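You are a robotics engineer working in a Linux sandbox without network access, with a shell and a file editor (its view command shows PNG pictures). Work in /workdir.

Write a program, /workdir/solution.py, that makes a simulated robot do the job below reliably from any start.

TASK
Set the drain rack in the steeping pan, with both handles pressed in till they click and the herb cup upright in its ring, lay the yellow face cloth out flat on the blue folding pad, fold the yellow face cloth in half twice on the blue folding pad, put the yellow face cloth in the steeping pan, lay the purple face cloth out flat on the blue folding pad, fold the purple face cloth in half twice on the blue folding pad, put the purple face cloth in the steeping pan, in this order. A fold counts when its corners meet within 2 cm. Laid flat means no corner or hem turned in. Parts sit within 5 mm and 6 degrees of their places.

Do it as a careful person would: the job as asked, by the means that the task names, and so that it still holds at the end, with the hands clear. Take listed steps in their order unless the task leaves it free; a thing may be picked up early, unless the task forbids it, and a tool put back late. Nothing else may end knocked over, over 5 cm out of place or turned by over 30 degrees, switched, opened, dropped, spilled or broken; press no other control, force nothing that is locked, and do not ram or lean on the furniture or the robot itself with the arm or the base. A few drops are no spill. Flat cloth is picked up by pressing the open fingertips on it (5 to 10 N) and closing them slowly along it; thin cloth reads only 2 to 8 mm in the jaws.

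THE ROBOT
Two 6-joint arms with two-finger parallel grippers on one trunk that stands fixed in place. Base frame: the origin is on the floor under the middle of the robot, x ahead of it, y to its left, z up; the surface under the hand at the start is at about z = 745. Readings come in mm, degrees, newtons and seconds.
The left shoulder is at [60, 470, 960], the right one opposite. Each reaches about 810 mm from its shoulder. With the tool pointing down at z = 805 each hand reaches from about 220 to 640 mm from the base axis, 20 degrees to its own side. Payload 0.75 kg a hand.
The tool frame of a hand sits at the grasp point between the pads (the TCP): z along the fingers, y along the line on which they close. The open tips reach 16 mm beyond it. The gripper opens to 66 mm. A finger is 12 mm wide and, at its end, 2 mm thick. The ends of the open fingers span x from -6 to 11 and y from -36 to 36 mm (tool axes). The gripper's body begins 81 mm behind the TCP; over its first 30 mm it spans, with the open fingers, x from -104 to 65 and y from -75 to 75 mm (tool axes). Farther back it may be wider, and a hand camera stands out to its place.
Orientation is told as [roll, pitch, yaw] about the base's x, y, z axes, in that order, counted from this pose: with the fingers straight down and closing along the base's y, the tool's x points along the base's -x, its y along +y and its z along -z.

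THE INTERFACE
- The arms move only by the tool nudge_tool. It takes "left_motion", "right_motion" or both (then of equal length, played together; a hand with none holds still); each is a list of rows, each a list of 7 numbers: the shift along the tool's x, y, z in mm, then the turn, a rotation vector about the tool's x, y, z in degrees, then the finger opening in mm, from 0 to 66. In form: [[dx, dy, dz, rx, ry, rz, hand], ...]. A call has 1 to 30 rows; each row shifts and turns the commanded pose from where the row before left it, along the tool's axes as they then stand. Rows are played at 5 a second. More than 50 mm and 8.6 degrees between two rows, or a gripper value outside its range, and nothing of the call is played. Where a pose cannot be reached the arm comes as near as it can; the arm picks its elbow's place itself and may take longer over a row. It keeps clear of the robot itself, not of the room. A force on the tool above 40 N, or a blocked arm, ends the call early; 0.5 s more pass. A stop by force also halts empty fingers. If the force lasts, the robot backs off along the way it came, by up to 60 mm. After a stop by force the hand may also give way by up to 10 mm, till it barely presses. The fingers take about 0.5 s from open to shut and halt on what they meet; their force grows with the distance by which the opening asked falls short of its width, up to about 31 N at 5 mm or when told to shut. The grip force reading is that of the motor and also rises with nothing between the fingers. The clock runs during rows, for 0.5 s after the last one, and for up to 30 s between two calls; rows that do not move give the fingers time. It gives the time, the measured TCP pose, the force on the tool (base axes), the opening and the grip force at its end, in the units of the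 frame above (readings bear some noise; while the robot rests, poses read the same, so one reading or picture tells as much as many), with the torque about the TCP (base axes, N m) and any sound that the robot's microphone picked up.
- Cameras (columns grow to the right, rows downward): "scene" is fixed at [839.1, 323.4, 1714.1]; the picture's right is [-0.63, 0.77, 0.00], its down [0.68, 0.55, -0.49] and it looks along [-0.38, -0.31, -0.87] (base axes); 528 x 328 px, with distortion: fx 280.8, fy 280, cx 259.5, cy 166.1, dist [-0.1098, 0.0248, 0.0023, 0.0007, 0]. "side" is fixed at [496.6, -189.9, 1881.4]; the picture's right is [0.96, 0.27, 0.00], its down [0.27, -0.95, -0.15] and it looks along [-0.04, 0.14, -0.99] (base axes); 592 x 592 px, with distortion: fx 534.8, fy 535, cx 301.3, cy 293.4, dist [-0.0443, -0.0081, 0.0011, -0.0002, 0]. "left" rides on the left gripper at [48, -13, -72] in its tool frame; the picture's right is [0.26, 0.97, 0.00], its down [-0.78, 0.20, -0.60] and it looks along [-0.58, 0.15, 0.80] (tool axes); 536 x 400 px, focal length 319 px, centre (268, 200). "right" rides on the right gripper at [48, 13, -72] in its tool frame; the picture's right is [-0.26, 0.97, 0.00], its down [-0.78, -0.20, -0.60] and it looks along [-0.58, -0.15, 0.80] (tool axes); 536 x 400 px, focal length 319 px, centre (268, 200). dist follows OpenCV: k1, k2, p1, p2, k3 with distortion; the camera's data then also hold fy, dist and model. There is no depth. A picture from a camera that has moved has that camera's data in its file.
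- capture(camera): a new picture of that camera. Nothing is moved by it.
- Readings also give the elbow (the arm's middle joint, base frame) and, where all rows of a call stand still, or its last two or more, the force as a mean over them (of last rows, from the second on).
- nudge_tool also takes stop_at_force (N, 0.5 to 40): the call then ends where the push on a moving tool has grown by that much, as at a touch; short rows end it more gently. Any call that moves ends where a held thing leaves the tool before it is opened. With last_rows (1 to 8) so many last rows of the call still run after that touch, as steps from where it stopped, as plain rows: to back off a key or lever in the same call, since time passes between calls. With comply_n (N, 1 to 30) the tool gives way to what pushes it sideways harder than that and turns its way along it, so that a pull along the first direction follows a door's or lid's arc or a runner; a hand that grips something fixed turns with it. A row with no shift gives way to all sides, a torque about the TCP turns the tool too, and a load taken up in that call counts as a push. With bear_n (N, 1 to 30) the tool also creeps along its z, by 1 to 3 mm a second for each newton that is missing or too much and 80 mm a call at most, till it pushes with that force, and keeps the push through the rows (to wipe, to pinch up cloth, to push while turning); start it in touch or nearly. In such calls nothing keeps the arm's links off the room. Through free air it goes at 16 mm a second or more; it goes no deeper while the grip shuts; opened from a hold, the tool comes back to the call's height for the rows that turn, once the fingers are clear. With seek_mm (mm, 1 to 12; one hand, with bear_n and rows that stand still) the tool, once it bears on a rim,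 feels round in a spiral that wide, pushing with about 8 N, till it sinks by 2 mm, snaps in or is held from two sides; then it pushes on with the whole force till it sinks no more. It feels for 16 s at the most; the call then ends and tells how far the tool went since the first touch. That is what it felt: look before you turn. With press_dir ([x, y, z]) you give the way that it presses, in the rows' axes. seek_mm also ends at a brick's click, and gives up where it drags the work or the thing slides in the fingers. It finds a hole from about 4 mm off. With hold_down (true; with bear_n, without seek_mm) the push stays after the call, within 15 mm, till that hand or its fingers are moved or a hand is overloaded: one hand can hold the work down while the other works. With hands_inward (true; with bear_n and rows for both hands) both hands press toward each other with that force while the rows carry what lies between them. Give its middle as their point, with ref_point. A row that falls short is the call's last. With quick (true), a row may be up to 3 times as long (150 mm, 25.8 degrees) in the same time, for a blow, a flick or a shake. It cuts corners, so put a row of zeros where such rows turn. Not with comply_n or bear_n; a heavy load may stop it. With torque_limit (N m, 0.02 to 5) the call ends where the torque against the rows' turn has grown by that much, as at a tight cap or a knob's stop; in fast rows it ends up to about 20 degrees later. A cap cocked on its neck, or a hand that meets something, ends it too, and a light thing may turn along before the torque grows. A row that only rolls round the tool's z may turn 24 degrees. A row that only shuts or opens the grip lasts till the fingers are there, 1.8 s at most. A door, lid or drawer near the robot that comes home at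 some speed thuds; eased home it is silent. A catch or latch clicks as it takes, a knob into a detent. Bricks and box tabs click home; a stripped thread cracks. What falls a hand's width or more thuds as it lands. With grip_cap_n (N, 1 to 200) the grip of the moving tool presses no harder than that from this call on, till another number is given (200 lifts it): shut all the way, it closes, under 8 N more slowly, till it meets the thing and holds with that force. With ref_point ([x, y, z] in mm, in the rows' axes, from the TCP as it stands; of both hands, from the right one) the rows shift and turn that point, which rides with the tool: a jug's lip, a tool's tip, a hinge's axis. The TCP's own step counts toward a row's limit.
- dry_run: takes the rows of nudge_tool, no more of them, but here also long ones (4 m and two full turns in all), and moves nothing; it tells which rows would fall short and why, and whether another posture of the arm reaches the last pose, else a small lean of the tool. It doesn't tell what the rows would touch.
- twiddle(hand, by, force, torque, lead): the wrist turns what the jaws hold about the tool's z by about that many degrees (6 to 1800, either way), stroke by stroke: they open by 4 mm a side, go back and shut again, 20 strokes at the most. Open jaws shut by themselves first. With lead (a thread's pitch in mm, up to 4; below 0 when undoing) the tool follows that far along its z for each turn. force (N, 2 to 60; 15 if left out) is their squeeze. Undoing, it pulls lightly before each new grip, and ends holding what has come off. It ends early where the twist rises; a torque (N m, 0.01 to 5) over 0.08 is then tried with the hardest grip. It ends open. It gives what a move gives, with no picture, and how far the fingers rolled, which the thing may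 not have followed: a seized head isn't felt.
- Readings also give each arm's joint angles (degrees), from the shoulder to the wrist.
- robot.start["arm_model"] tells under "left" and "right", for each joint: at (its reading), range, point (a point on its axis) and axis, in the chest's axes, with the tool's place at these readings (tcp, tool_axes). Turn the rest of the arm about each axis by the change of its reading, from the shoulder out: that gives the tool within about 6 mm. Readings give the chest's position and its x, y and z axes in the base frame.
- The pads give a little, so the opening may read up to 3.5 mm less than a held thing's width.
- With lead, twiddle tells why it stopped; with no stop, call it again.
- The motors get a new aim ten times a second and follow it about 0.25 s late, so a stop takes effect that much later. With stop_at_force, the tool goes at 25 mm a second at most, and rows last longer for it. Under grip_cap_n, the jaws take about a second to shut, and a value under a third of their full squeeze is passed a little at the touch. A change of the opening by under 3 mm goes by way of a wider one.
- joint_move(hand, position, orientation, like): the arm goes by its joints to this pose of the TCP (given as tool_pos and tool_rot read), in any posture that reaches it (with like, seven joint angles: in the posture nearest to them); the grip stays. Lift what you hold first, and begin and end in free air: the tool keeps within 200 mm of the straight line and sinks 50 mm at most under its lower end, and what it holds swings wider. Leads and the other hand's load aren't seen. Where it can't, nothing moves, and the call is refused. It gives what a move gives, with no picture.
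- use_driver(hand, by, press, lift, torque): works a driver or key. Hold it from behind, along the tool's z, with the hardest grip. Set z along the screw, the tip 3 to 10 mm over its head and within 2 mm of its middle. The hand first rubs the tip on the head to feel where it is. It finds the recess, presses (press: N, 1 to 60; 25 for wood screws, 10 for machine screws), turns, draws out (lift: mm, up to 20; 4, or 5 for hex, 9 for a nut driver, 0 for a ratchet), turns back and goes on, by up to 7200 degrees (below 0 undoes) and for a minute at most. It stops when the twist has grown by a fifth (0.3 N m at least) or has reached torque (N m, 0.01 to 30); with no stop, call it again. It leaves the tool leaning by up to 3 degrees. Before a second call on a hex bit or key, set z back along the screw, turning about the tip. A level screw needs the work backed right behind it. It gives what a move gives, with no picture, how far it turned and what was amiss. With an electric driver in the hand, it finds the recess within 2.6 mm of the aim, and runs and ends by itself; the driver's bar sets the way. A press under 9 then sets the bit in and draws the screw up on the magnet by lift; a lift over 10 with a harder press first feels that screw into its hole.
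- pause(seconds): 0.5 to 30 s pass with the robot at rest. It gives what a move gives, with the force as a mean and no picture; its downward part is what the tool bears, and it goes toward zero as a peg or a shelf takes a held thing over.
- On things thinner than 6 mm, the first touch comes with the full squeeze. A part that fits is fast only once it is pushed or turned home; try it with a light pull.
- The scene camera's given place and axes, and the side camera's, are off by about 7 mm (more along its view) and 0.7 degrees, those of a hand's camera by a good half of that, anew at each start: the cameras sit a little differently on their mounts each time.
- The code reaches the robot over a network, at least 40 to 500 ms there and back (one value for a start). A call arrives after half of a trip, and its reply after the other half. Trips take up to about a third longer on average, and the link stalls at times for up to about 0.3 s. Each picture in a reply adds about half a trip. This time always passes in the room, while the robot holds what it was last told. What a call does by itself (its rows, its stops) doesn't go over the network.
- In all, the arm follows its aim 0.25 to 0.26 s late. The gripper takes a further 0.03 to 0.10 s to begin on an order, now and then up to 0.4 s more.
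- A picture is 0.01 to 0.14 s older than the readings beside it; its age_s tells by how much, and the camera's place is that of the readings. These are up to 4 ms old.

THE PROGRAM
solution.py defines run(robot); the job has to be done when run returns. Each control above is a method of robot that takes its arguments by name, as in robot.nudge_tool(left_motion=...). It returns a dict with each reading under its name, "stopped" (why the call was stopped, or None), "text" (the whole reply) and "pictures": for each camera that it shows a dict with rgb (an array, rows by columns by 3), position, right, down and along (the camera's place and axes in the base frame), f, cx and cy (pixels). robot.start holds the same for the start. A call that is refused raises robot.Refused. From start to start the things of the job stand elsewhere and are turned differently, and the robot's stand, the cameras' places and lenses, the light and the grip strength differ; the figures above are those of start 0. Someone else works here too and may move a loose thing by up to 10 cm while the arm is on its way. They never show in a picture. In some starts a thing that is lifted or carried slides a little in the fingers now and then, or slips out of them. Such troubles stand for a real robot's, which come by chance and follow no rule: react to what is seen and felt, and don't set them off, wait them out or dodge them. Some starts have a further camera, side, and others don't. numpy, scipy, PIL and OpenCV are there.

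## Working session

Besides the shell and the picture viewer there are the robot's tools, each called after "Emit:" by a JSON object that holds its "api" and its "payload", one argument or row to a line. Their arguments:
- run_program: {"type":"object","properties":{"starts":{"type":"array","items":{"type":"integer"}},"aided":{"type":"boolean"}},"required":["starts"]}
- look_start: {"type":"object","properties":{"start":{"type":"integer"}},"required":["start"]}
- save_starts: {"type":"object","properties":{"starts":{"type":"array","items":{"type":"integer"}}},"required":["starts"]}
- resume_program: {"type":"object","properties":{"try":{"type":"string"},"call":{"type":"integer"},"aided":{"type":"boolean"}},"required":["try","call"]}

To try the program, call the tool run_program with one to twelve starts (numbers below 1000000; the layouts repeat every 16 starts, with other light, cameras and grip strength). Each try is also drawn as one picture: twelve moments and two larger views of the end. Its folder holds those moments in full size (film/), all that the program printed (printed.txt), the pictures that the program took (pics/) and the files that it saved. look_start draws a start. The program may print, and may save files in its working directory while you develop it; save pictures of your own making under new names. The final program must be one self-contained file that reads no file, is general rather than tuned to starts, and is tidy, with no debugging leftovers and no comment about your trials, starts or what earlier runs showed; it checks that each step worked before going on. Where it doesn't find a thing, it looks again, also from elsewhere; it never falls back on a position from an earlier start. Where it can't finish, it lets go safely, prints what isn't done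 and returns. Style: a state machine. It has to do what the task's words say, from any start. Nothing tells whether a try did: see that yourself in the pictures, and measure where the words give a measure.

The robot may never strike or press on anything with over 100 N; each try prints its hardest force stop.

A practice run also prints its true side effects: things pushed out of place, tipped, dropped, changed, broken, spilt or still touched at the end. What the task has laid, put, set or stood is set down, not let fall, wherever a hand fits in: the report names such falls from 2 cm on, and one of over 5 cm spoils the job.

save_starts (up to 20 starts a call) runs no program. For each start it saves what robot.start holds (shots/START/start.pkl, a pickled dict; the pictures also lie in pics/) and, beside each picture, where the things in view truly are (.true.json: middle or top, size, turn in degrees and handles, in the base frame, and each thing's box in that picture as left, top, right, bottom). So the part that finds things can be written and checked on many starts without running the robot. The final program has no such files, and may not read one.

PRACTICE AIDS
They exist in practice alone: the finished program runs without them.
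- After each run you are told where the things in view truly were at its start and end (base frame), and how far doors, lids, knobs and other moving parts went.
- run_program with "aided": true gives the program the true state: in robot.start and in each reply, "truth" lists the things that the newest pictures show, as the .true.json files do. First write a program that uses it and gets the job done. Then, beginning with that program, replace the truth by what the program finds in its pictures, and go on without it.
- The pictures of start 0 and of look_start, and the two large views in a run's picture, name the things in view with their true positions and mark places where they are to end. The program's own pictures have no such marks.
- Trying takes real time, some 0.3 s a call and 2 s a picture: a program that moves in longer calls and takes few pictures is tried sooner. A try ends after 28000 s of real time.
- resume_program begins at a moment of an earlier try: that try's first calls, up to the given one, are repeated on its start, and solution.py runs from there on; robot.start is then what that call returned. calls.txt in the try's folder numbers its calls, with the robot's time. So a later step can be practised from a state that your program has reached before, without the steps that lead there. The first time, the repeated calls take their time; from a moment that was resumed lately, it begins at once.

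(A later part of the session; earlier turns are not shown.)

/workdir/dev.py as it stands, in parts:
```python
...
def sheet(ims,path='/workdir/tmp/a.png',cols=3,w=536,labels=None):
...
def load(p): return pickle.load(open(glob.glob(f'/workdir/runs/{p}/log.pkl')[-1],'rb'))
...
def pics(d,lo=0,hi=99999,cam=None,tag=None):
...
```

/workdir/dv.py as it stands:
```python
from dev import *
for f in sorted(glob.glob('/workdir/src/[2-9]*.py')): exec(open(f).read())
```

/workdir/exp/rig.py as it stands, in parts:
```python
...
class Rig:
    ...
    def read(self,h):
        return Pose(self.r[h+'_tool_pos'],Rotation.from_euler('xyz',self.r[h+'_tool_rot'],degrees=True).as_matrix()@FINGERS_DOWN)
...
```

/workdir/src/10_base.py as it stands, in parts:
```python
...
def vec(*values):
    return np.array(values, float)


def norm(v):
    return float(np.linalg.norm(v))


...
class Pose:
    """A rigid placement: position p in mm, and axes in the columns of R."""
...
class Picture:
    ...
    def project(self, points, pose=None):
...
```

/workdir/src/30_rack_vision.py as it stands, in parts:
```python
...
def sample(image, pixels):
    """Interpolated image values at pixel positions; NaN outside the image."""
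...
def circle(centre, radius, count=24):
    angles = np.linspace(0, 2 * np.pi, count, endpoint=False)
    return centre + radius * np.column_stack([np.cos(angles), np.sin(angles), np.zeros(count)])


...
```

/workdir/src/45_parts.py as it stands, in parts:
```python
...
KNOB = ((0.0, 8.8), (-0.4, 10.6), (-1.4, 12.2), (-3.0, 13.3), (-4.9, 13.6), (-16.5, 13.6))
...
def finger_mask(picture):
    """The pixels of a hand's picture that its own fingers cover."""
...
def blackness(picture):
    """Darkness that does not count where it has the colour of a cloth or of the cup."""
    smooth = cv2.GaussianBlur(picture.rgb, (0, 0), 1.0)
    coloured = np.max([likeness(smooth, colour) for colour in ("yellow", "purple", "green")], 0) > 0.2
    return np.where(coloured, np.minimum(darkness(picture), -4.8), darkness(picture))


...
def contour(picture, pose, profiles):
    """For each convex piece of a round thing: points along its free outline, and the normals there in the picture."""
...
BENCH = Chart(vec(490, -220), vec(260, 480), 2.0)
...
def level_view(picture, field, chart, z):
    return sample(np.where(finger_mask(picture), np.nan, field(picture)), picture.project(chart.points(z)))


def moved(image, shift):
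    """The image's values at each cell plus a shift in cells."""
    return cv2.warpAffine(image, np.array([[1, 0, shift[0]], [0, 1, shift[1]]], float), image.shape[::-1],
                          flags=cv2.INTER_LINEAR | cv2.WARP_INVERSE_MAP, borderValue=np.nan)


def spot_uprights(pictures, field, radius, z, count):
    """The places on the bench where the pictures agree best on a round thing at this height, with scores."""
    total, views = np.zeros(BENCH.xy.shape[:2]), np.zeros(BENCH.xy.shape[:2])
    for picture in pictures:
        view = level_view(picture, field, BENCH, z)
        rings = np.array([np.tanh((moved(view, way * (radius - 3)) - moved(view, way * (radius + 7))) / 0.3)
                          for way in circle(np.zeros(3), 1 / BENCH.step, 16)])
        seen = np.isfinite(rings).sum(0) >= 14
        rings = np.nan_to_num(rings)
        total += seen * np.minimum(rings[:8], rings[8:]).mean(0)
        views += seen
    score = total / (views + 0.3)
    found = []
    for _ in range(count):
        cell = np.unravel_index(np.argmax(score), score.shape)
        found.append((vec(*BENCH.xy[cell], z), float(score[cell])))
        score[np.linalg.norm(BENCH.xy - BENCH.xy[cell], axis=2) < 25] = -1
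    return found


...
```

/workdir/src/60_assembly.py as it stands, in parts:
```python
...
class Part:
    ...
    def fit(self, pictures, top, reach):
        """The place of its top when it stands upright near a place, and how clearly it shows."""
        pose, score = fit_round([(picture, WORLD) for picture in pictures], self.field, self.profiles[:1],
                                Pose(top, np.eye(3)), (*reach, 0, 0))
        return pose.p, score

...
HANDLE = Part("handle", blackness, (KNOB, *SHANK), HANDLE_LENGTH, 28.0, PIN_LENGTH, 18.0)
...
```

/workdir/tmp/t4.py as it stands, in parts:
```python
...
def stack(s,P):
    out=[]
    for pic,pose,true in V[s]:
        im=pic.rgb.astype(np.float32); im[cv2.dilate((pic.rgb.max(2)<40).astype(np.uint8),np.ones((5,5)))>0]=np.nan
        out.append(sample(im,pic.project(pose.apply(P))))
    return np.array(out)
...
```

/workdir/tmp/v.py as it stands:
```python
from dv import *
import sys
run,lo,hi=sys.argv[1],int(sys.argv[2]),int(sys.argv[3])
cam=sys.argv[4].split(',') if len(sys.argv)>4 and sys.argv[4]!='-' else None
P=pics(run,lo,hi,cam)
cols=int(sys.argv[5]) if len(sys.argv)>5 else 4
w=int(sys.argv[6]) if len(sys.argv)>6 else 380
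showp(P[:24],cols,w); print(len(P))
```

```bash
cd /workdir; sed -n '1,/ASSEMBLED/p' runs/022_start28/dev.log | cut -c1-200 | tail -22; ./py - <<'E'
import json
for s in (12,28,3):
    T=json.load(open(f'/workdir/shots/{s}/pics/000_side.true.json'))
    T=T if isinstance(T,list) else T.get('things',T)
    print(s,[(t['name'][:9],[int(x) for x in t.get('centre',t.get('top'))]) for t in T])
E
```

```text
> survey [29] t=42.3 real=42
[408.0, -104.0, 814.0] [296.0, -356.0, 803.0] [497.0, -277.8, 749.0]
> fit_handle [41] t=56.3 real=57
   # 55 nudge_tool 78.4 None ['heard: snap']
> set_rack [58] t=82.6 real=83
rack [499.4, -279.3, 749.8] [-0.2, -0.1, 90.2] pan [499.4, -279.3, 749.8] [-0.2, -0.1, 90.2]
> fit_handle [79] t=119.1 real=116
SETBACK fit_handle no loose handle was seen
> survey [81] t=122.1 real=117
[298.0, -358.0, 803.0] [497.6, -278.0, 749.0]
> set_rack [93] t=135.4 real=132
rack [501.1, -276.8, 749.6] [-0.2, -0.1, 89.7] pan [501.1, -276.8, 749.6] [-0.2, -0.1, 89.7]
> fit_handle [113] t=169.8 real=166
SETBACK fit_handle no loose handle was seen
> survey [115] t=173.0 real=168
[296.0, -356.0, 803.0] [499.2, -277.6, 749.0]
> set_rack [127] t=186.5 real=181
rack [501.3, -278.5, 749.8] [-0.2, -0.1, 89.8] pan [501.3, -278.5, 749.8] [-0.2, -0.1, 89.8]
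> fit_handle [146] t=219.7 real=213
SETBACK fit_handle no loose handle was seen
   T drain  [499, -281, 765] y90 t0 | herb c [296, -360, 774] y-133 t0 | liftin [379, -280, 797] y-125 t0 | liftin [312, -290, 778] y-147 t0 | steepi [497, -280, 770] y-90 t0
ASSEMBLED 152
12 [('drain rac', [432, 72, 765]), ('herb cup', [296, -360, 774]), ('lifting h', [407, -106, 782]), ('lifting h', [312, -290, 778]), ('face clot', [351, 424, 768]), ('blue fold', [445, 55, 749]), ('pan', [495, -280, 749]), ('face clot', [590, 448, 765]), ('steeping ', [495, -280, 770])]
28 [('drain rac', [432, 72, 765]), ('herb cup', [296, -360, 774]), ('lifting h', [407, -106, 782]), ('lifting h', [312, -290, 778]), ('face clot', [351, 424, 768]), ('blue fold', [445, 55, 749]), ('pan', [495, -280, 749]), ('face clot', [590, 448, 765]), ('steeping ', [495, -280, 770])]
3 [('drain rac', [528, -43, 765]), ('herb cup', [307, -530, 774]), ('lifting h', [338, -245, 782]), ('lifting h', [365, -59, 782]), ('face clot', [376, 252, 770]), ('blue fold', [445, -95, 749]), ('pan', [495, -430, 749]), ('face clot', [582, 292, 768]), ('steeping ', [495, -430, 770])]
```

```bash
cd /workdir; ./py tmp/v.py 022_start28 29 41 - 3 480; cat dev.py | head -50
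```

```text
6
import pickle,cv2,numpy as np,glob,json,sys
exec(open('/workdir/src/10_base.py').read())
def sheet(ims,path='/workdir/tmp/a.png',cols=3,w=536,labels=None):
    out=[]
    h=max(int(round(i.shape[0]*w/i.shape[1])) for i in ims)
    h=min(h,w)
    for k,im in enumerate(ims):
        if im.ndim==2: im=cv2.cvtColor(im.astype(np.uint8),cv2.COLOR_GRAY2RGB)
        s=min(w/im.shape[1],h/im.shape[0])
        im=cv2.resize(im,None,fx=s,fy=s,interpolation=cv2.INTER_AREA if s<1 else cv2.INTER_CUBIC)
        c=np.zeros((h,w,3),np.uint8); c[:min(h,im.shape[0]),:min(w,im.shape[1])]=im[:h,:w,::-1]
        cv2.putText(c,str(labels[k] if labels is not None else k),(4,16),0,0.5,(0,0,255),2 if w>400 else 1); out.append(c)
    while len(out)%cols: out.append(np.zeros_like(out[0]))
    cv2.imwrite(path,np.vstack([np.hstack(out[i:i+cols]) for i in range(0,len(out),cols)]))
def load(p): return pickle.load(open(glob.glob(f'/workdir/runs/{p}/log.pkl')[-1],'rb'))
def tool(r,h): return Pose(r[h+'_tool_pos'],Rotation.from_euler('xyz',r[h+'_tool_rot'],degrees=True).as_matrix()@FINGERS_DOWN)
np.set_printoptions(precision=2,suppress=True,linewidth=180)
import os
def rundir(s,k=-1): return sorted(glob.glob(f'/workdir/runs/*_start{s}'))[k] if isinstance(s,int) else glob.glob(f'/workdir/runs/{s}')[-1]
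def pics(d,lo=0,hi=99999,cam=None,tag=None):
    out=[]
    for f in sorted(glob.glob(rundir(d)+'/P/*.pkl')):
        n=int(f[-8:-4])
        if not lo<=n<=hi: continue
        e=pickle.load(open(f,'rb'))
        if cam and e['cam'] not in cam or tag and tag not in e['tag']: continue
        p=Picture.__new__(Picture); p.rgb=cv2.imdecode(e['rgb'],1); p.pose=Pose(e['p'],e['R']); p.K=e['K']; p.dist=e['dist']; p.n=n; p.e=e; p.cam=e['cam']; p.tag=e['tag']
        p.tool=None; p.balls=e.get('balls',np.zeros((0,4)))
        if p.cam in e['hands']: h=e['hands'][p.cam]; p.tool=Pose(h['p'],h['R']); p.opening=h['opening']
        out.append(p)
    return out
def showp(P,cols=3,w=400): sheet([p.rgb for p in P],cols=cols,w=w,labels=[f'{p.n} {p.cam} {p.tag}' for p in P])
```

View /workdir/tmp/a.png

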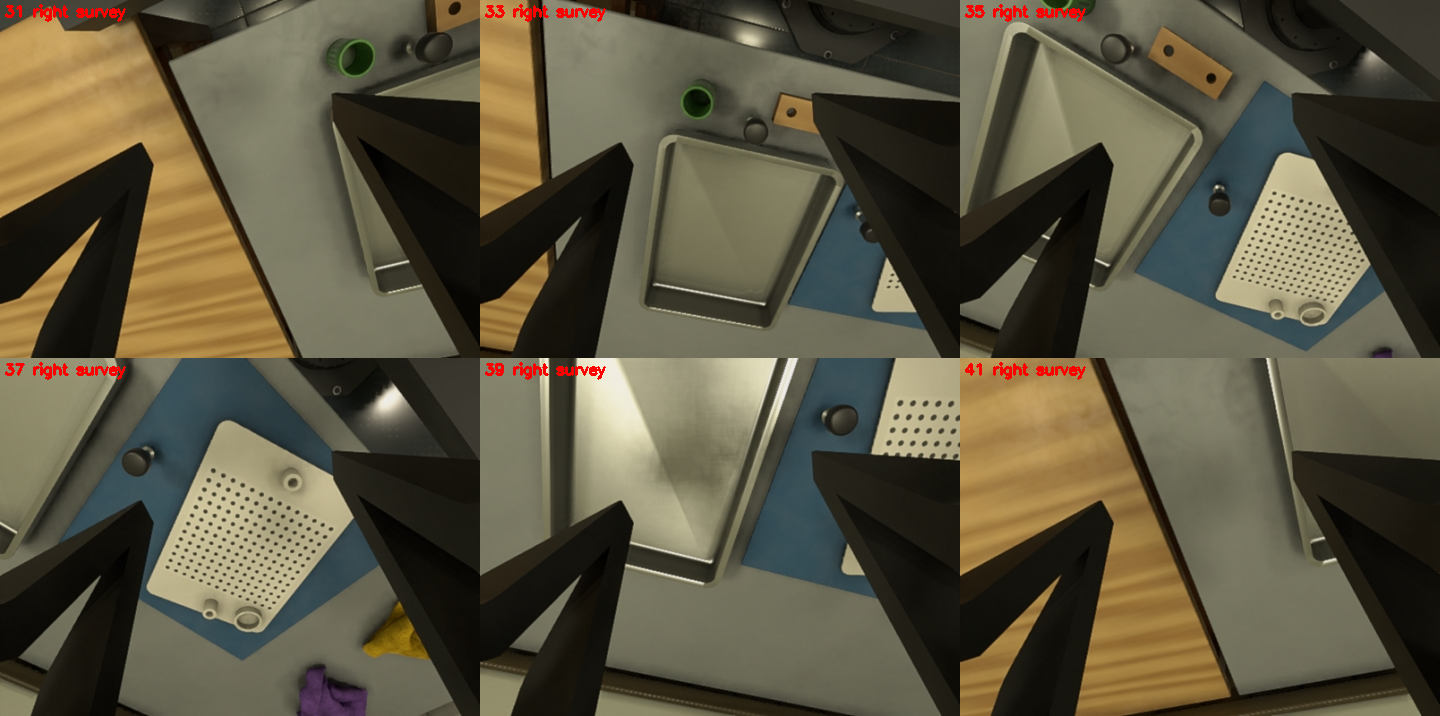

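```bash
cd /workdir; cat > tmp/k1.py <<'E'
from dv import *
import sys
for d in sorted(glob.glob('/workdir/runs/02[12]_start*'),key=lambda d:int(d.split('start')[1])):
    P=pics(d.split('/')[-1],0,60,tag='survey')[:6]
    T={}
    for p in P:
        for t in p.e['truth']:
            if t['name']=='lifting handle': T[tuple(t['centre'])]=1
    T=np.array(list(T)); s=''
    for place,score in spot_uprights(P,blackness,14,805,6):
        e=np.linalg.norm(T[:,:2]-place[:2],axis=1).min()
        top,f=HANDLE.fit(P,vec(*place[:2],814),(6,6,4)) if 0 else (0,0)
        s+=f" {'T' if e<12 else 'f'}{score:.2f}"+('' if e<12 or score<0.25 else f'({place[0]:.0f},{place[1]:.0f})')
    print(d.split('start')[1],s)
E
timeout 300 ./py tmp/k1.py; sed -n '1,/ASSEMBLED/p' runs/022_start29/dev.log | cut -c1-160 | tail -18; grep -n "" runs/022_start29/calls.txt | sed -n '60,74p' | cut -c1-200
```

```text
12  T0.78 f0.43(620,-184) f0.39(326,-342) f0.33(582,-544) f0.33(486,-544) f0.33(288,-330)
13  T0.70 T0.62 f0.50(288,-458) f0.46(364,168) f0.37(622,-472) f0.34(556,12)
14  T0.66 T0.63 f0.56(256,-486) f0.53(256,-310) f0.49(260,-380) f0.37(576,238)
15  T0.79 T0.79 f0.58(254,-388) f0.51(254,-302) f0.49(292,-368) f0.44(406,222)
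16  T0.83 T0.75 f0.64(252,-492) f0.58(254,-320) f0.46(252,-392) f0.43(394,206)
17  T0.86 T0.62 f0.47(292,-394) f0.34(620,-480) f0.31(680,-632) f0.31(402,-630)
18  T0.71 T0.67 f0.39(620,-190) f0.37(330,-452) f0.34(448,-54) f0.33(708,-550)
19  T0.79 T0.78 f0.40(300,-490) f0.39(620,-524) f0.37(354,128) f0.36(360,-518)
20  T0.74 T0.62 f0.43(616,-184) f0.35(452,-544) f0.32(368,214) f0.31(518,-370)
21  T0.81 T0.72 f0.57(322,-330) f0.57(256,-484) f0.51(264,-384) f0.48(262,-302)
22  T0.85 T0.70 f0.52(252,-486) f0.50(258,-304) f0.48(260,-386) f0.46(324,-328)
23  T0.85 T0.75 f0.50(254,-314) f0.42(254,-492) f0.42(262,-202) f0.40(260,-390)
24  T0.86 T0.63 f0.57(290,-376) f0.38(572,206) f0.36(350,48) f0.32(590,-288)
25  T0.81 T0.74 f0.49(322,-356) f0.48(260,-392) f0.45(256,-306) f0.36(664,-234)
26  T0.80 T0.74 f0.44(292,-360) f0.41(616,-182) f0.39(556,182) f0.32(412,-542)
27  T0.84 T0.73 f0.41(366,-408) f0.38(622,-230) f0.30(584,-584) f0.29(674,-584)
28  T0.80 T0.41 f0.41(622,-182) f0.38(326,-350) f0.33(560,12) f0.33(486,-542)
29  T0.71 T0.69 f0.35(290,-458) f0.34(624,-474) f0.32(482,-112) f0.32(444,-52)
30  T0.66 T0.63 f0.49(260,-390) f0.49(256,-306) f0.45(572,238) f0.43(388,206)
31  T0.86 T0.81 f0.51(254,-304) f0.44(256,-394) f0.39(368,144) f0.37(296,-366)
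32  T0.75 T0.73 f0.55(250,-486) f0.51(252,-308) f0.43(388,206) f0.42(254,-380)
33  T0.86 T0.67 f0.41(294,-392) f0.32(406,-628) f0.30(480,208) f0.29(620,-478)
34  T0.81 T0.70 f0.38(446,-54) f0.37(316,-410) f0.37(620,-190) f0.33(480,-548)
35  T0.81 T0.78 f0.35(360,-518) f0.34(378,120) f0.32(622,-522) f0.32(270,-668)
[0.7, -0.4, -0.0, -1.6, -0.9, -4.3, -0.7, 1.4, -0.8, -0.2, 0.1, -0.5, -0.0, 1.6, -0.8, -2.4, 0.2, 0.1, 0.0]
> survey [29] t=41.6 real=38
[298.0, -228.0, 814.0] [292.0, -430.0, 814.0] [300.0, -486.0, 803.0] [497.6, -377.8, 749.0]
> fit_handle [41] t=55.6 real=55
   # 56 nudge_tool 78.5 None ['heard: snap']
> set_rack [59] t=82.8 real=81
   # 71 nudge_tool 104.6 None ['heard: pop']
SETBACK set_rack the rack does not sit in the pan
> survey [81] t=121.9 real=116
[374.0, -398.0, 814.0] [300.0, -486.0, 803.0] [497.4, -378.0, 749.0]
> set_rack [93] t=134.7 real=129
SETBACK set_rack the rack was moved
> survey [103] t=151.1 real=141
[292.0, -430.0, 814.0] [298.0, -488.0, 803.0] [497.4, -378.0, 749.0]
> set_rack [115] t=166.4 real=156
SETBACK set_rack the rack was moved
   T drain  [496, -27, 765] y-57 t0 | herb c [297, -490, 774] y-50 t0 | liftin [291, -430, 778] y173 t0 | liftin [380, -399, 760] y-173 t79 | steepi [495, -380,
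ASSEMBLED 129
60:60 83.6 s nudge_tool
61:61 86.4 s nudge_tool
62:62 86.4 s capture
63:63 88.6 s nudge_tool
64:64 88.7 s capture
65:65 91.3 s nudge_tool
66:66 91.4 s capture
67:67 95.9 s nudge_tool
68:68 95.9 s capture
69:69 97.8 s nudge_tool
70:70 99.9 s nudge_tool
71:71 104.6 s nudge_tool
72:72 104.7 s capture
73:73 106.5 s nudge_tool
74:74 111.5 s nudge_tool
```

```bash
cd /workdir; cat > tmp/k2.py <<'E'
from dv import *
ims=[];L=[]
for d in('021_start12','022_start28'):
    for p in pics(d,0,125,tag='survey'):
        u=p.project(vec(312,-290,800)).astype(int)
        if 25<u[0]<511 and 25<u[1]<375 and len(ims)<12 and p.n<100:
            ims.append(cv2.getRectSubPix(p.rgb,(90,90),tuple(map(float,u))));L.append(p.n)
sheet(ims,cols=6,w=220,labels=L)
E
./py tmp/k2.py
```

```text
(no output)
```

View /workdir/tmp/a.png

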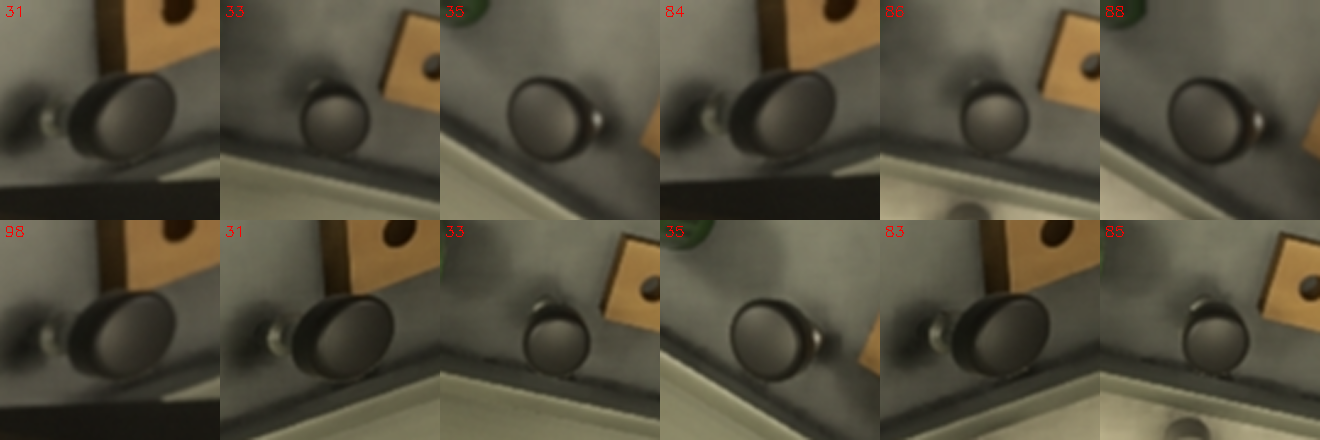

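```bash
cd /workdir; cat > tmp/k1.py <<'E'
from dv import *
import sys,time
def spot2(pictures, field, radius, z, count):
    total, views = np.zeros(BENCH.xy.shape[:2]), np.zeros(BENCH.xy.shape[:2])
    for picture in pictures:
        view = level_view(picture, field, BENCH, z)
        rings = np.array([np.tanh((np.maximum(moved(view, way * (radius - 3)),moved(view, way * (radius - 0.5))) - moved(view, way * (radius + 6))) / 0.2)
                          for way in circle(np.zeros(3), 1 / BENCH.step, 16)])
        seen = np.isfinite(rings).sum(0) >= 14
        rings = np.nan_to_num(rings)
        total += seen * np.minimum(rings[:8], rings[8:]).mean(0)
        views += seen
    score = total / (views + 0.3)
    found = []
    for _ in range(count):
        cell = np.unravel_index(np.argmax(score), score.shape)
        found.append((vec(*BENCH.xy[cell], z), float(score[cell])))
        score[np.linalg.norm(BENCH.xy - BENCH.xy[cell], axis=2) < 25] = -1
    return found
def outline_score(fields,pictures,top,profile,reach=7.0):
    """best over a grid of shifts"""
    shifts=np.stack(np.meshgrid(np.arange(-reach,reach+.1,1.0),np.arange(-reach,reach+.1,1.0),[-2,0,2,4]),-1).reshape(-1,3)
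    total=np.zeros(len(shifts)); n=0
    for p,f in zip(pictures,fields):
        (pts,nor),=contour(p,Pose(top,np.eye(3)),[profile])
        px=p.project(top+shifts[:,None]+pts)
        c=sample(f,px-1.3*nor)-sample(f,px+1.6*nor)
        if np.isfinite(c).mean()<0.8: continue
        g=np.tanh(np.nan_to_num(c)/0.12); total+=np.minimum(g[:,:20],g[:,20:]).mean(1); n+=1
    k=total.argmax(); return top+shifts[k],total[k]/(n+0.3)
for d in sorted(glob.glob('/workdir/runs/02[12]_start*'),key=lambda d:int(d.split('start')[1])):
    P=pics(d.split('/')[-1],0,60,tag='survey')[:6]
    T={}
    for p in P:
        for t in p.e['truth']:
            if t['name']=='lifting handle': T[tuple(t['centre'])]=1
    T=np.array(list(T)); R=[]; t0=time.time()
    F=[np.where(finger_mask(p),np.nan,blackness(p)) for p in P]
    for k,(place,score) in enumerate(spot2(P,blackness,14,805,20)):
        top,f=outline_score(F,P,vec(*place[:2],813),KNOB)
        e=np.linalg.norm(T[:,:2]-top[:2],axis=1).min(); R.append((f,k,e,top))
    R.sort(key=lambda r:-r[0])
    print(d.split('start')[1],' '.join(f"{'T' if e<12 else 'f'}{f:.2f}#{k}" for f,k,e,top in R[:4]),R[2][3][:2],round(time.time()-t0,1))
E
timeout 500 ./py tmp/k1.py
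```

```text
12 T0.87#0 T0.76#1 f0.32#5 f0.26#7 [314.  32.] 1.0
13 T0.86#0 T0.77#1 f0.40#11 f0.36#2 [ 597. -283.] 1.0
14 T0.80#0 T0.57#1 f0.51#3 f0.41#11 [ 257. -309.] 1.0
15 T0.87#0 T0.87#1 f0.49#4 f0.35#9 [ 257. -299.] 1.0
16 T0.87#0 T0.77#1 f0.53#3 f0.50#6 [ 256. -317.] 1.0
17 T0.87#0 T0.76#1 f0.30#13 f0.27#18 [ 609. -290.] 1.0
18 T0.92#0 T0.84#1 f0.52#3 f0.29#2 [ 328. -449.] 1.0
19 T0.90#0 T0.87#1 f0.34#14 f0.30#4 [ 601. -521.] 1.0
20 T0.89#0 T0.77#1 f0.28#4 f0.26#16 [368. 218.] 1.0
21 T0.87#0 T0.76#1 f0.49#5 f0.46#2 [ 315. -177.] 0.9
22 T0.93#0 T0.77#1 f0.46#3 f0.39#5 [ 258. -295.] 0.9
23 T0.87#0 T0.85#1 f0.46#2 f0.35#6 [ 252. -313.] 1.1
24 T0.91#0 T0.77#1 f0.44#2 f0.38#5 [ 287. -377.] 1.0
25 T0.87#0 T0.83#1 f0.42#14 f0.39#2 [ 261. -576.] 1.0
26 T0.87#0 T0.87#1 f0.24#2 f0.23#5 [ 290. -363.] 1.0
27 T0.87#0 T0.87#1 f0.21#8 f0.20#4 [ 329. -140.] 1.0
28 T0.87#0 T0.71#1 f0.37#3 f0.23#7 [314.  32.] 1.0
29 T0.86#0 T0.77#1 f0.33#2 f0.28#12 [ 292. -458.] 1.0
30 T0.85#1 T0.49#0 f0.44#11 f0.39#6 [425. 221.] 1.0
31 T0.91#0 T0.90#1 f0.44#3 f0.31#4 [ 257. -303.] 1.0
32 T0.77#0 T0.77#1 f0.39#3 f0.33#13 [ 254. -294.] 1.1
33 T0.87#0 T0.77#1 f0.37#5 f0.21#6 [ 607. -287.] 1.0
34 T0.92#1 T0.85#0 f0.28#14 f0.22#16 [ 609. -383.] 1.0
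35 T0.91#0 T0.87#1 f0.29#10 f0.28#16 [ 613. -521.] 1.0
```

```bash
cd /workdir; cat runs/02[12]_start*/dev.log | grep -E "^SETBACK" | sort | uniq -c | sort -rn; grep -c slid runs/02[12]_start*/dev.log | grep -v ":0"; grep -h slid runs/02[12]_start*/dev.log | head -20; cat runs/02[12]_start*/dev.log | grep -o "heard: [a-z ,]*" | sort | uniq -c; cat runs/0[12]*_start*/dev.log | grep -i "left the tool" | cut -c1-200 | head; ls runs/022_start29; cat runs/022_start29/*.txt | grep -iE "moved|someone|slip" | head
```

```text
     36 SETBACK spread the pinch caught no cloth
     29 SETBACK hang the pinch caught no cloth
      7 SETBACK spread the cloth slipped out of the fingers
      6 SETBACK fit_handle no loose handle was seen
      4 SETBACK fold_twice the pinch caught no cloth
      4 SETBACK fold_once the pinch caught no cloth
      2 SETBACK set_rack the rack was moved
      2 SETBACK fit_cup the herb cup was moved
      1 SETBACK set_rack the rack does not sit in the pan
      1 SETBACK fit_cup the rack was moved
runs/021_start16/dev.log:2
runs/021_start19/dev.log:1
runs/021_start20/dev.log:1
runs/021_start23/dev.log:1
runs/022_start26/dev.log:1
runs/022_start30/dev.log:1
runs/022_start31/dev.log:1
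   slid [2.3, -0.2, -1.7] [0.4, -0.5, -0.0]
   slid [1.4, 0.1, 0.8] [-0.4, 12.8, -0.0]
   slid [1.4, -0.1, -1.5] [-0.3, 0.3, -0.0]
   slid [-1.6, -0.1, 0.8] [-0.7, -4.7, 0.0]
   slid [0.9, -0.2, -9.9] [0.1, -1.0, 0.0]
   slid [0.6, -0.2, -0.4] [-0.2, 0.3, -0.0]
   slid [1.3, -0.1, -7.7] [-0.3, -2.2, -0.0]
   slid [-1.0, 0.4, -3.7] [-1.0, -1.1, 0.0]
      1 heard: pop
     45 heard: snap
   # 163 nudge_tool 267.2 stopped in row 4 (right hand): the held thing left the tool; the commanded pose is now the measured one []
   # 145 nudge_tool 231.6 stopped in row 4 (right hand): the held thing left the tool; the commanded pose is now the measured one []
   # 232 nudge_tool 370.2 stopped in row 2 (left hand): the held thing left the tool; the commanded pose is now the measured one []
   # 185 nudge_tool 370.2 stopped in row 20 (left hand): the held thing left the tool; the commanded pose is now the measured one []
   # 195 nudge_tool 402.8 stopped in row 2 (right hand): the held thing left the tool; the commanded pose is now the measured one []
   # 141 nudge_tool 228.9 stopped in row 8 (left hand): the held thing left the tool; the commanded pose is now the measured one []
   # 150 nudge_tool 246.0 stopped in row 2 (left hand): the held thing left the tool; the commanded pose is now the measured one []
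   # 267 nudge_tool 563.1 stopped in row 2 (left hand): the held thing left the tool; the commanded pose is now the measured one []
   # 206 nudge_tool 421.4 stopped in row 2 (left hand): the held thing left the tool; the commanded pose is now the measured one []
   # 266 nudge_tool 554.0 stopped in row 9 (left hand): the held thing left the tool; the commanded pose is now the measured one []
P
calls.txt
dev.log
film
film.png
pics
printed.txt
solution.py
```

```bash
cd /workdir; cat src/40_calib.py; sed -n '1,153p' src/30_rack_vision.py | grep -E "^def |^[A-Z_, ]+ =|\"\"\""
```

```text
# ---------------------------------------------------------------- calibration

CALIBRATION_VIEWS = ((380, 10, 0, 0), (230, 0, 0, -65), (390, 45, 60, 0), (390, 15, 60, 60), (390, 45, -35, 60), (300, 42, -65, 30))


def fingertip_pixels(hand, pictures):
    """Where the two open fingertips end in a hand's pictures, or None without a bright ground behind them."""
    bright = np.max([picture.rgb[..., :2].mean(2) for picture in pictures], 0).astype(np.float32)
    tips = []
    for side in (-1, 1):
        u, v = pictures[0].project(FINGER_TIP * (1, side, 1), hand.mount).round().astype(int)
        crop = cv2.resize(bright[v - 45:v + 45, u - 45:u + 45], None, fx=4, fy=4)
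        low, high = np.percentile(crop, [8, 90])
        if high < 1.6 * low:
            return None
        rows, columns = np.nonzero(largest(crop < low + 0.3 * (high - low)))
        lead = -0.45 * side * columns - 0.9 * rows
        foremost = lead > lead.max() - 1.5
        tips.append((vec(columns[foremost].mean(), rows[foremost].mean()) + 0.5) / 4 + (u - 45.5, v - 45.5))
    return np.array(tips)


def fit_arms(hands, sights, tips):
    """Both arms' errors that best explain the sights, and the misfit that is left.

    A sight is (hand, picture, rack as seen from the camera, number of the rack's place).
    """
    size = len(ERROR_SPREAD)
    guesses = {}
    for _, picture, seen, place in sights:
        guess = picture.pose @ seen
        guesses.setdefault(place, Pose(vec(*guess.p[:2], PAD_Z), turn(UP * bearing(guess.R[:, 0]))))
    both_tips = FINGER_TIP * np.array([[1, -1, 1], [1, 1, 1]])
    known = {}

    def racks_seen(hand, errors):
        key = (hand.side, errors.tobytes())
        if key not in known:
            mount = true_mount(hand.mount, errors)
            known[key] = {index: true_tool(hand.shoulder, picture.reading, errors) @ mount @ seen
                          for index, (who, picture, seen, _) in enumerate(sights) if who is hand}
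        return known[key]

    def misfits(x):
        errors = dict(zip(hands, x[:2 * size].reshape(2, size)))
        changes = x[2 * size:].reshape(-1, 6)
        racks = {place: guess @ Pose(change[:3], turn(change[3:])) for (place, guess), change in zip(guesses.items(), changes)}
        found = [racks_seen(hand, errors[hand])[index] for index, (hand, *_) in enumerate(sights)]
        wanted = [racks[sight[3]] for sight in sights]
        parts = [np.array([a.p - b.p for a, b in zip(found, wanted)]) / 0.4,
                 rotvec(np.array([a.R @ b.R.T for a, b in zip(found, wanted)])) / 0.1,
                 changes / vec(200, 200, 1.0, 0.5, 0.5, 30)]
        parts += [(sights[0][1].project(both_tips, true_mount(hand.mount, errors[hand])) - pixels) / 1.5
                  for hand, pixels in tips.items()]
        parts += [errors[hand] / ERROR_SPREAD for hand in hands]
        return np.concatenate([part.ravel() for part in parts])

    start = np.zeros(2 * size + 6 * len(guesses))
    fit = least_squares(misfits, start, method="lm", max_nfev=6 * (len(start) + 1), ftol=1e-3)
    misses = np.linalg.norm(fit.fun[:6 * len(sights)].reshape(2, -1, 3), axis=(0, 2))
    return 2 * fit.cost, dict(zip(hands, fit.x[:2 * size].reshape(2, size))), misses


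def calibrate(hands, sights):
    """Set the arms' errors from sights of the rack, which may have been moved once; False if they don't agree."""
    tips = {hand: fingertip_pixels(hand, [picture for who, picture, _ in sights if who is hand]) for hand in hands}
    tips = {hand: pixels for hand, pixels in tips.items() if pixels is not None}
    best = fit_arms(hands, [sight + (0,) for sight in sights], tips)
    if best[0] > 250:
        worst = int(np.argmax(best[2]))
        trials = [[sight + (0,) for index, sight in enumerate(sights) if index != worst]]
        trials += [[sight + (index >= moved,) for index, sight in enumerate(sights)] for moved in range(1, len(sights))]
        for trial in trials:
            best = min(best, fit_arms(hands, trial, tips), key=lambda fit: fit[0])
            if best[0] < 150:
                break
    if best[0] > 600:
        return False
    for hand in hands:
        hand.errors = best[1][hand]
    for hand, picture, _ in sights:
        picture.tool = true_tool(hand.shoulder, picture.reading, hand.errors)
        picture.pose = picture.tool @ true_mount(hand.mount, hand.errors)
    return True


def parked(hand):
    """A pose high at the hand's own side, clear of the pad and of the cameras' views."""
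    point = vec(300, hand.sign * 330, 1060)
    return Pose(point, hand.aim(point, 15))


def gather_sights(body, hand, rack):
    """Look at the rack from several sides; gives the sights and the rack's last pose."""
    sights = []
    for distance, lean, toward, twist in CALIBRATION_VIEWS:
        target = vec(*rack.p[:2], PAD_Z + PLATE_Z)
        body.go(hand, hand.viewpoint(target, distance, lean, -hand.sign * toward, -hand.sign * twist), speed=200, spin=36)
        picture = body.look(hand)
        seen = locate_rack(picture, PAD_Z)
        if seen is not None:
            rack = turned_like(seen, rack)
            sights.append((hand, picture, picture.pose.inverse() @ rack))
    return sights, rack
RACK_HALF = vec(105.0, 145.0)
PLATE_Z = 10.0
HOLE_COUNT = (14, 13)
HOLE_PITCH = vec(13.54, 13.83)
SOCKETS = (vec(0.0, -120.0, 32.0), vec(0.0, 120.0, 32.0))
RING = vec(66.0, -116.0, 22.0)
def sample(image, pixels):
    """Interpolated image values at pixel positions; NaN outside the image."""
def dark_dots(picture):
    """Centres of the small dark spots on bright ground, and that ground's brightness."""
def grow_lattice(flat):
    """Whole-number grid places for those points of a plane that lie on the rack's hole grid."""
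def hole_points(places):
def circle(centre, radius, count=24):
def rectangle(half, z=0.0, step=10.0, corner=0.0):
    """Points along a rectangle's sides, and their outward normals."""
def locate_rack(picture, height, expected=None, trust=5.0):
    """The pose of the rack, standing at about this height, from its holes; None if too few are seen.
    """
HALF_TURN = Pose(np.zeros(3), turn(180 * UP))
def turned_like(rack, other):
    """Of the two poses that the rack's holes allow, the one nearer to another."""
def ring_relief(picture, rack):
    """How much shading there is where the rack would have its ring; NaN if that place is hidden."""
```

```bash
cd /workdir; cp -r src tmp/src_022; python3 - <<'E'
import re
p='src/45_parts.py'; s=open(p).read()
s=s.replace("""        rings = np.array([np.tanh((moved(view, way * (radius - 3)) - moved(view, way * (radius + 7))) / 0.3)
                          for way in circle(np.zeros(3), 1 / BENCH.step, 16)])
""","""        inside, rim, outside = (np.array([moved(view, way) for way in circle(np.zeros(3), (radius + more) / BENCH.step, 16)])
                                for more in (-3, -0.5, 6))
        rings = np.tanh((np.maximum(inside, rim) - outside) / 0.2)
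""")
s=s.replace("""    score = total / (views + 0.3)
    found = []""","""    score = total / (views + 0.3) * (BENCH.xy[..., 0] > 270)
    found = []""")
open(p,'w').write(s)
E
cat > tmp/k1.py <<'E'
from dv import *
for d in sorted(glob.glob('/workdir/runs/02[12]_start*'),key=lambda d:int(d.split('start')[1])):
    P=pics(d.split('/')[-1],0,60,tag='survey')[:6]; s=''
    for name,f,r,z,n in(('lifting handle',blackness,14,805,4),('herb cup',greenness,18,797,2)):
        T=np.array([t['centre'] for p in P for t in p.e['truth'] if t['name']==name])
        for place,score in spot_uprights(P,f,r,z,n):
            e=np.linalg.norm(T[:,:2]-place[:2],axis=1).min(); s+=f" {'T' if e<12 else 'f'}{score:.2f}"+(f'({e:.0f})' if e<12 else '')
        s+=' |'
    print(d.split('start')[1],s)
E
timeout 500 ./py tmp/k1.py
```

```text
12  T0.84(5) T0.66(0) f0.49 f0.46 | T0.76(3) f0.05 |
13  T0.79(4) T0.75(2) f0.60 f0.58 | T0.83(5) f0.01 |
14  T0.76(1) T0.75(2) f0.52 f0.47 | T0.84(2) f0.06 |
15  T0.89(6) T0.87(9) f0.57 f0.56 | T0.73(5) f0.03 |
16  T0.86(6) T0.77(6) f0.53 f0.47 | T0.83(8) f0.04 |
17  T0.87(3) T0.74(5) f0.54 f0.38 | T0.83(5) f0.03 |
18  T0.85(5) T0.78(5) f0.53 f0.52 | T0.81(1) f0.04 |
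19  T0.89(6) T0.86(4) f0.51 f0.48 | T0.76(5) f0.19 |
20  T0.87(6) T0.73(5) f0.49 f0.44 | T0.84(5) f0.07 |
21  T0.86(5) T0.76(3) f0.67 f0.54 | T0.74(5) f0.05 |
22  T0.91(4) T0.75(6) f0.56 f0.52 | T0.78(4) f0.03 |
23  T0.87(4) T0.77(2) f0.45 f0.42 | T0.74(2) f0.05 |
24  T0.90(4) T0.75(4) f0.64 f0.49 | T0.82(3) f0.07 |
25  T0.85(3) T0.82(4) f0.57 f0.53 | T0.75(0) f0.05 |
26  T0.86(4) T0.77(0) f0.56 f0.47 | T0.77(2) f0.04 |
27  T0.87(7) T0.85(6) f0.46 f0.43 | T0.81(8) f0.10 |
28  T0.86(5) T0.72(4) f0.46 f0.44 | T0.76(4) f0.06 |
29  T0.79(4) T0.76(3) f0.50 f0.43 | T0.81(5) f0.07 |
30  T0.75(2) T0.71(4) f0.59 f0.56 | T0.84(4) f0.07 |
31  T0.90(8) T0.90(6) f0.57 f0.47 | T0.75(5) f0.12 |
32  T0.77(6) T0.76(7) f0.55 f0.52 | T0.81(8) f0.04 |
33  T0.87(1) T0.75(3) f0.50 f0.40 | T0.83(3) f0.10 |
34  T0.83(5) T0.82(4) f0.54 f0.48 | T0.75(5) f0.06 |
35  T0.90(4) T0.86(4) f0.43 f0.41 | T0.76(5) f0.11 |
```

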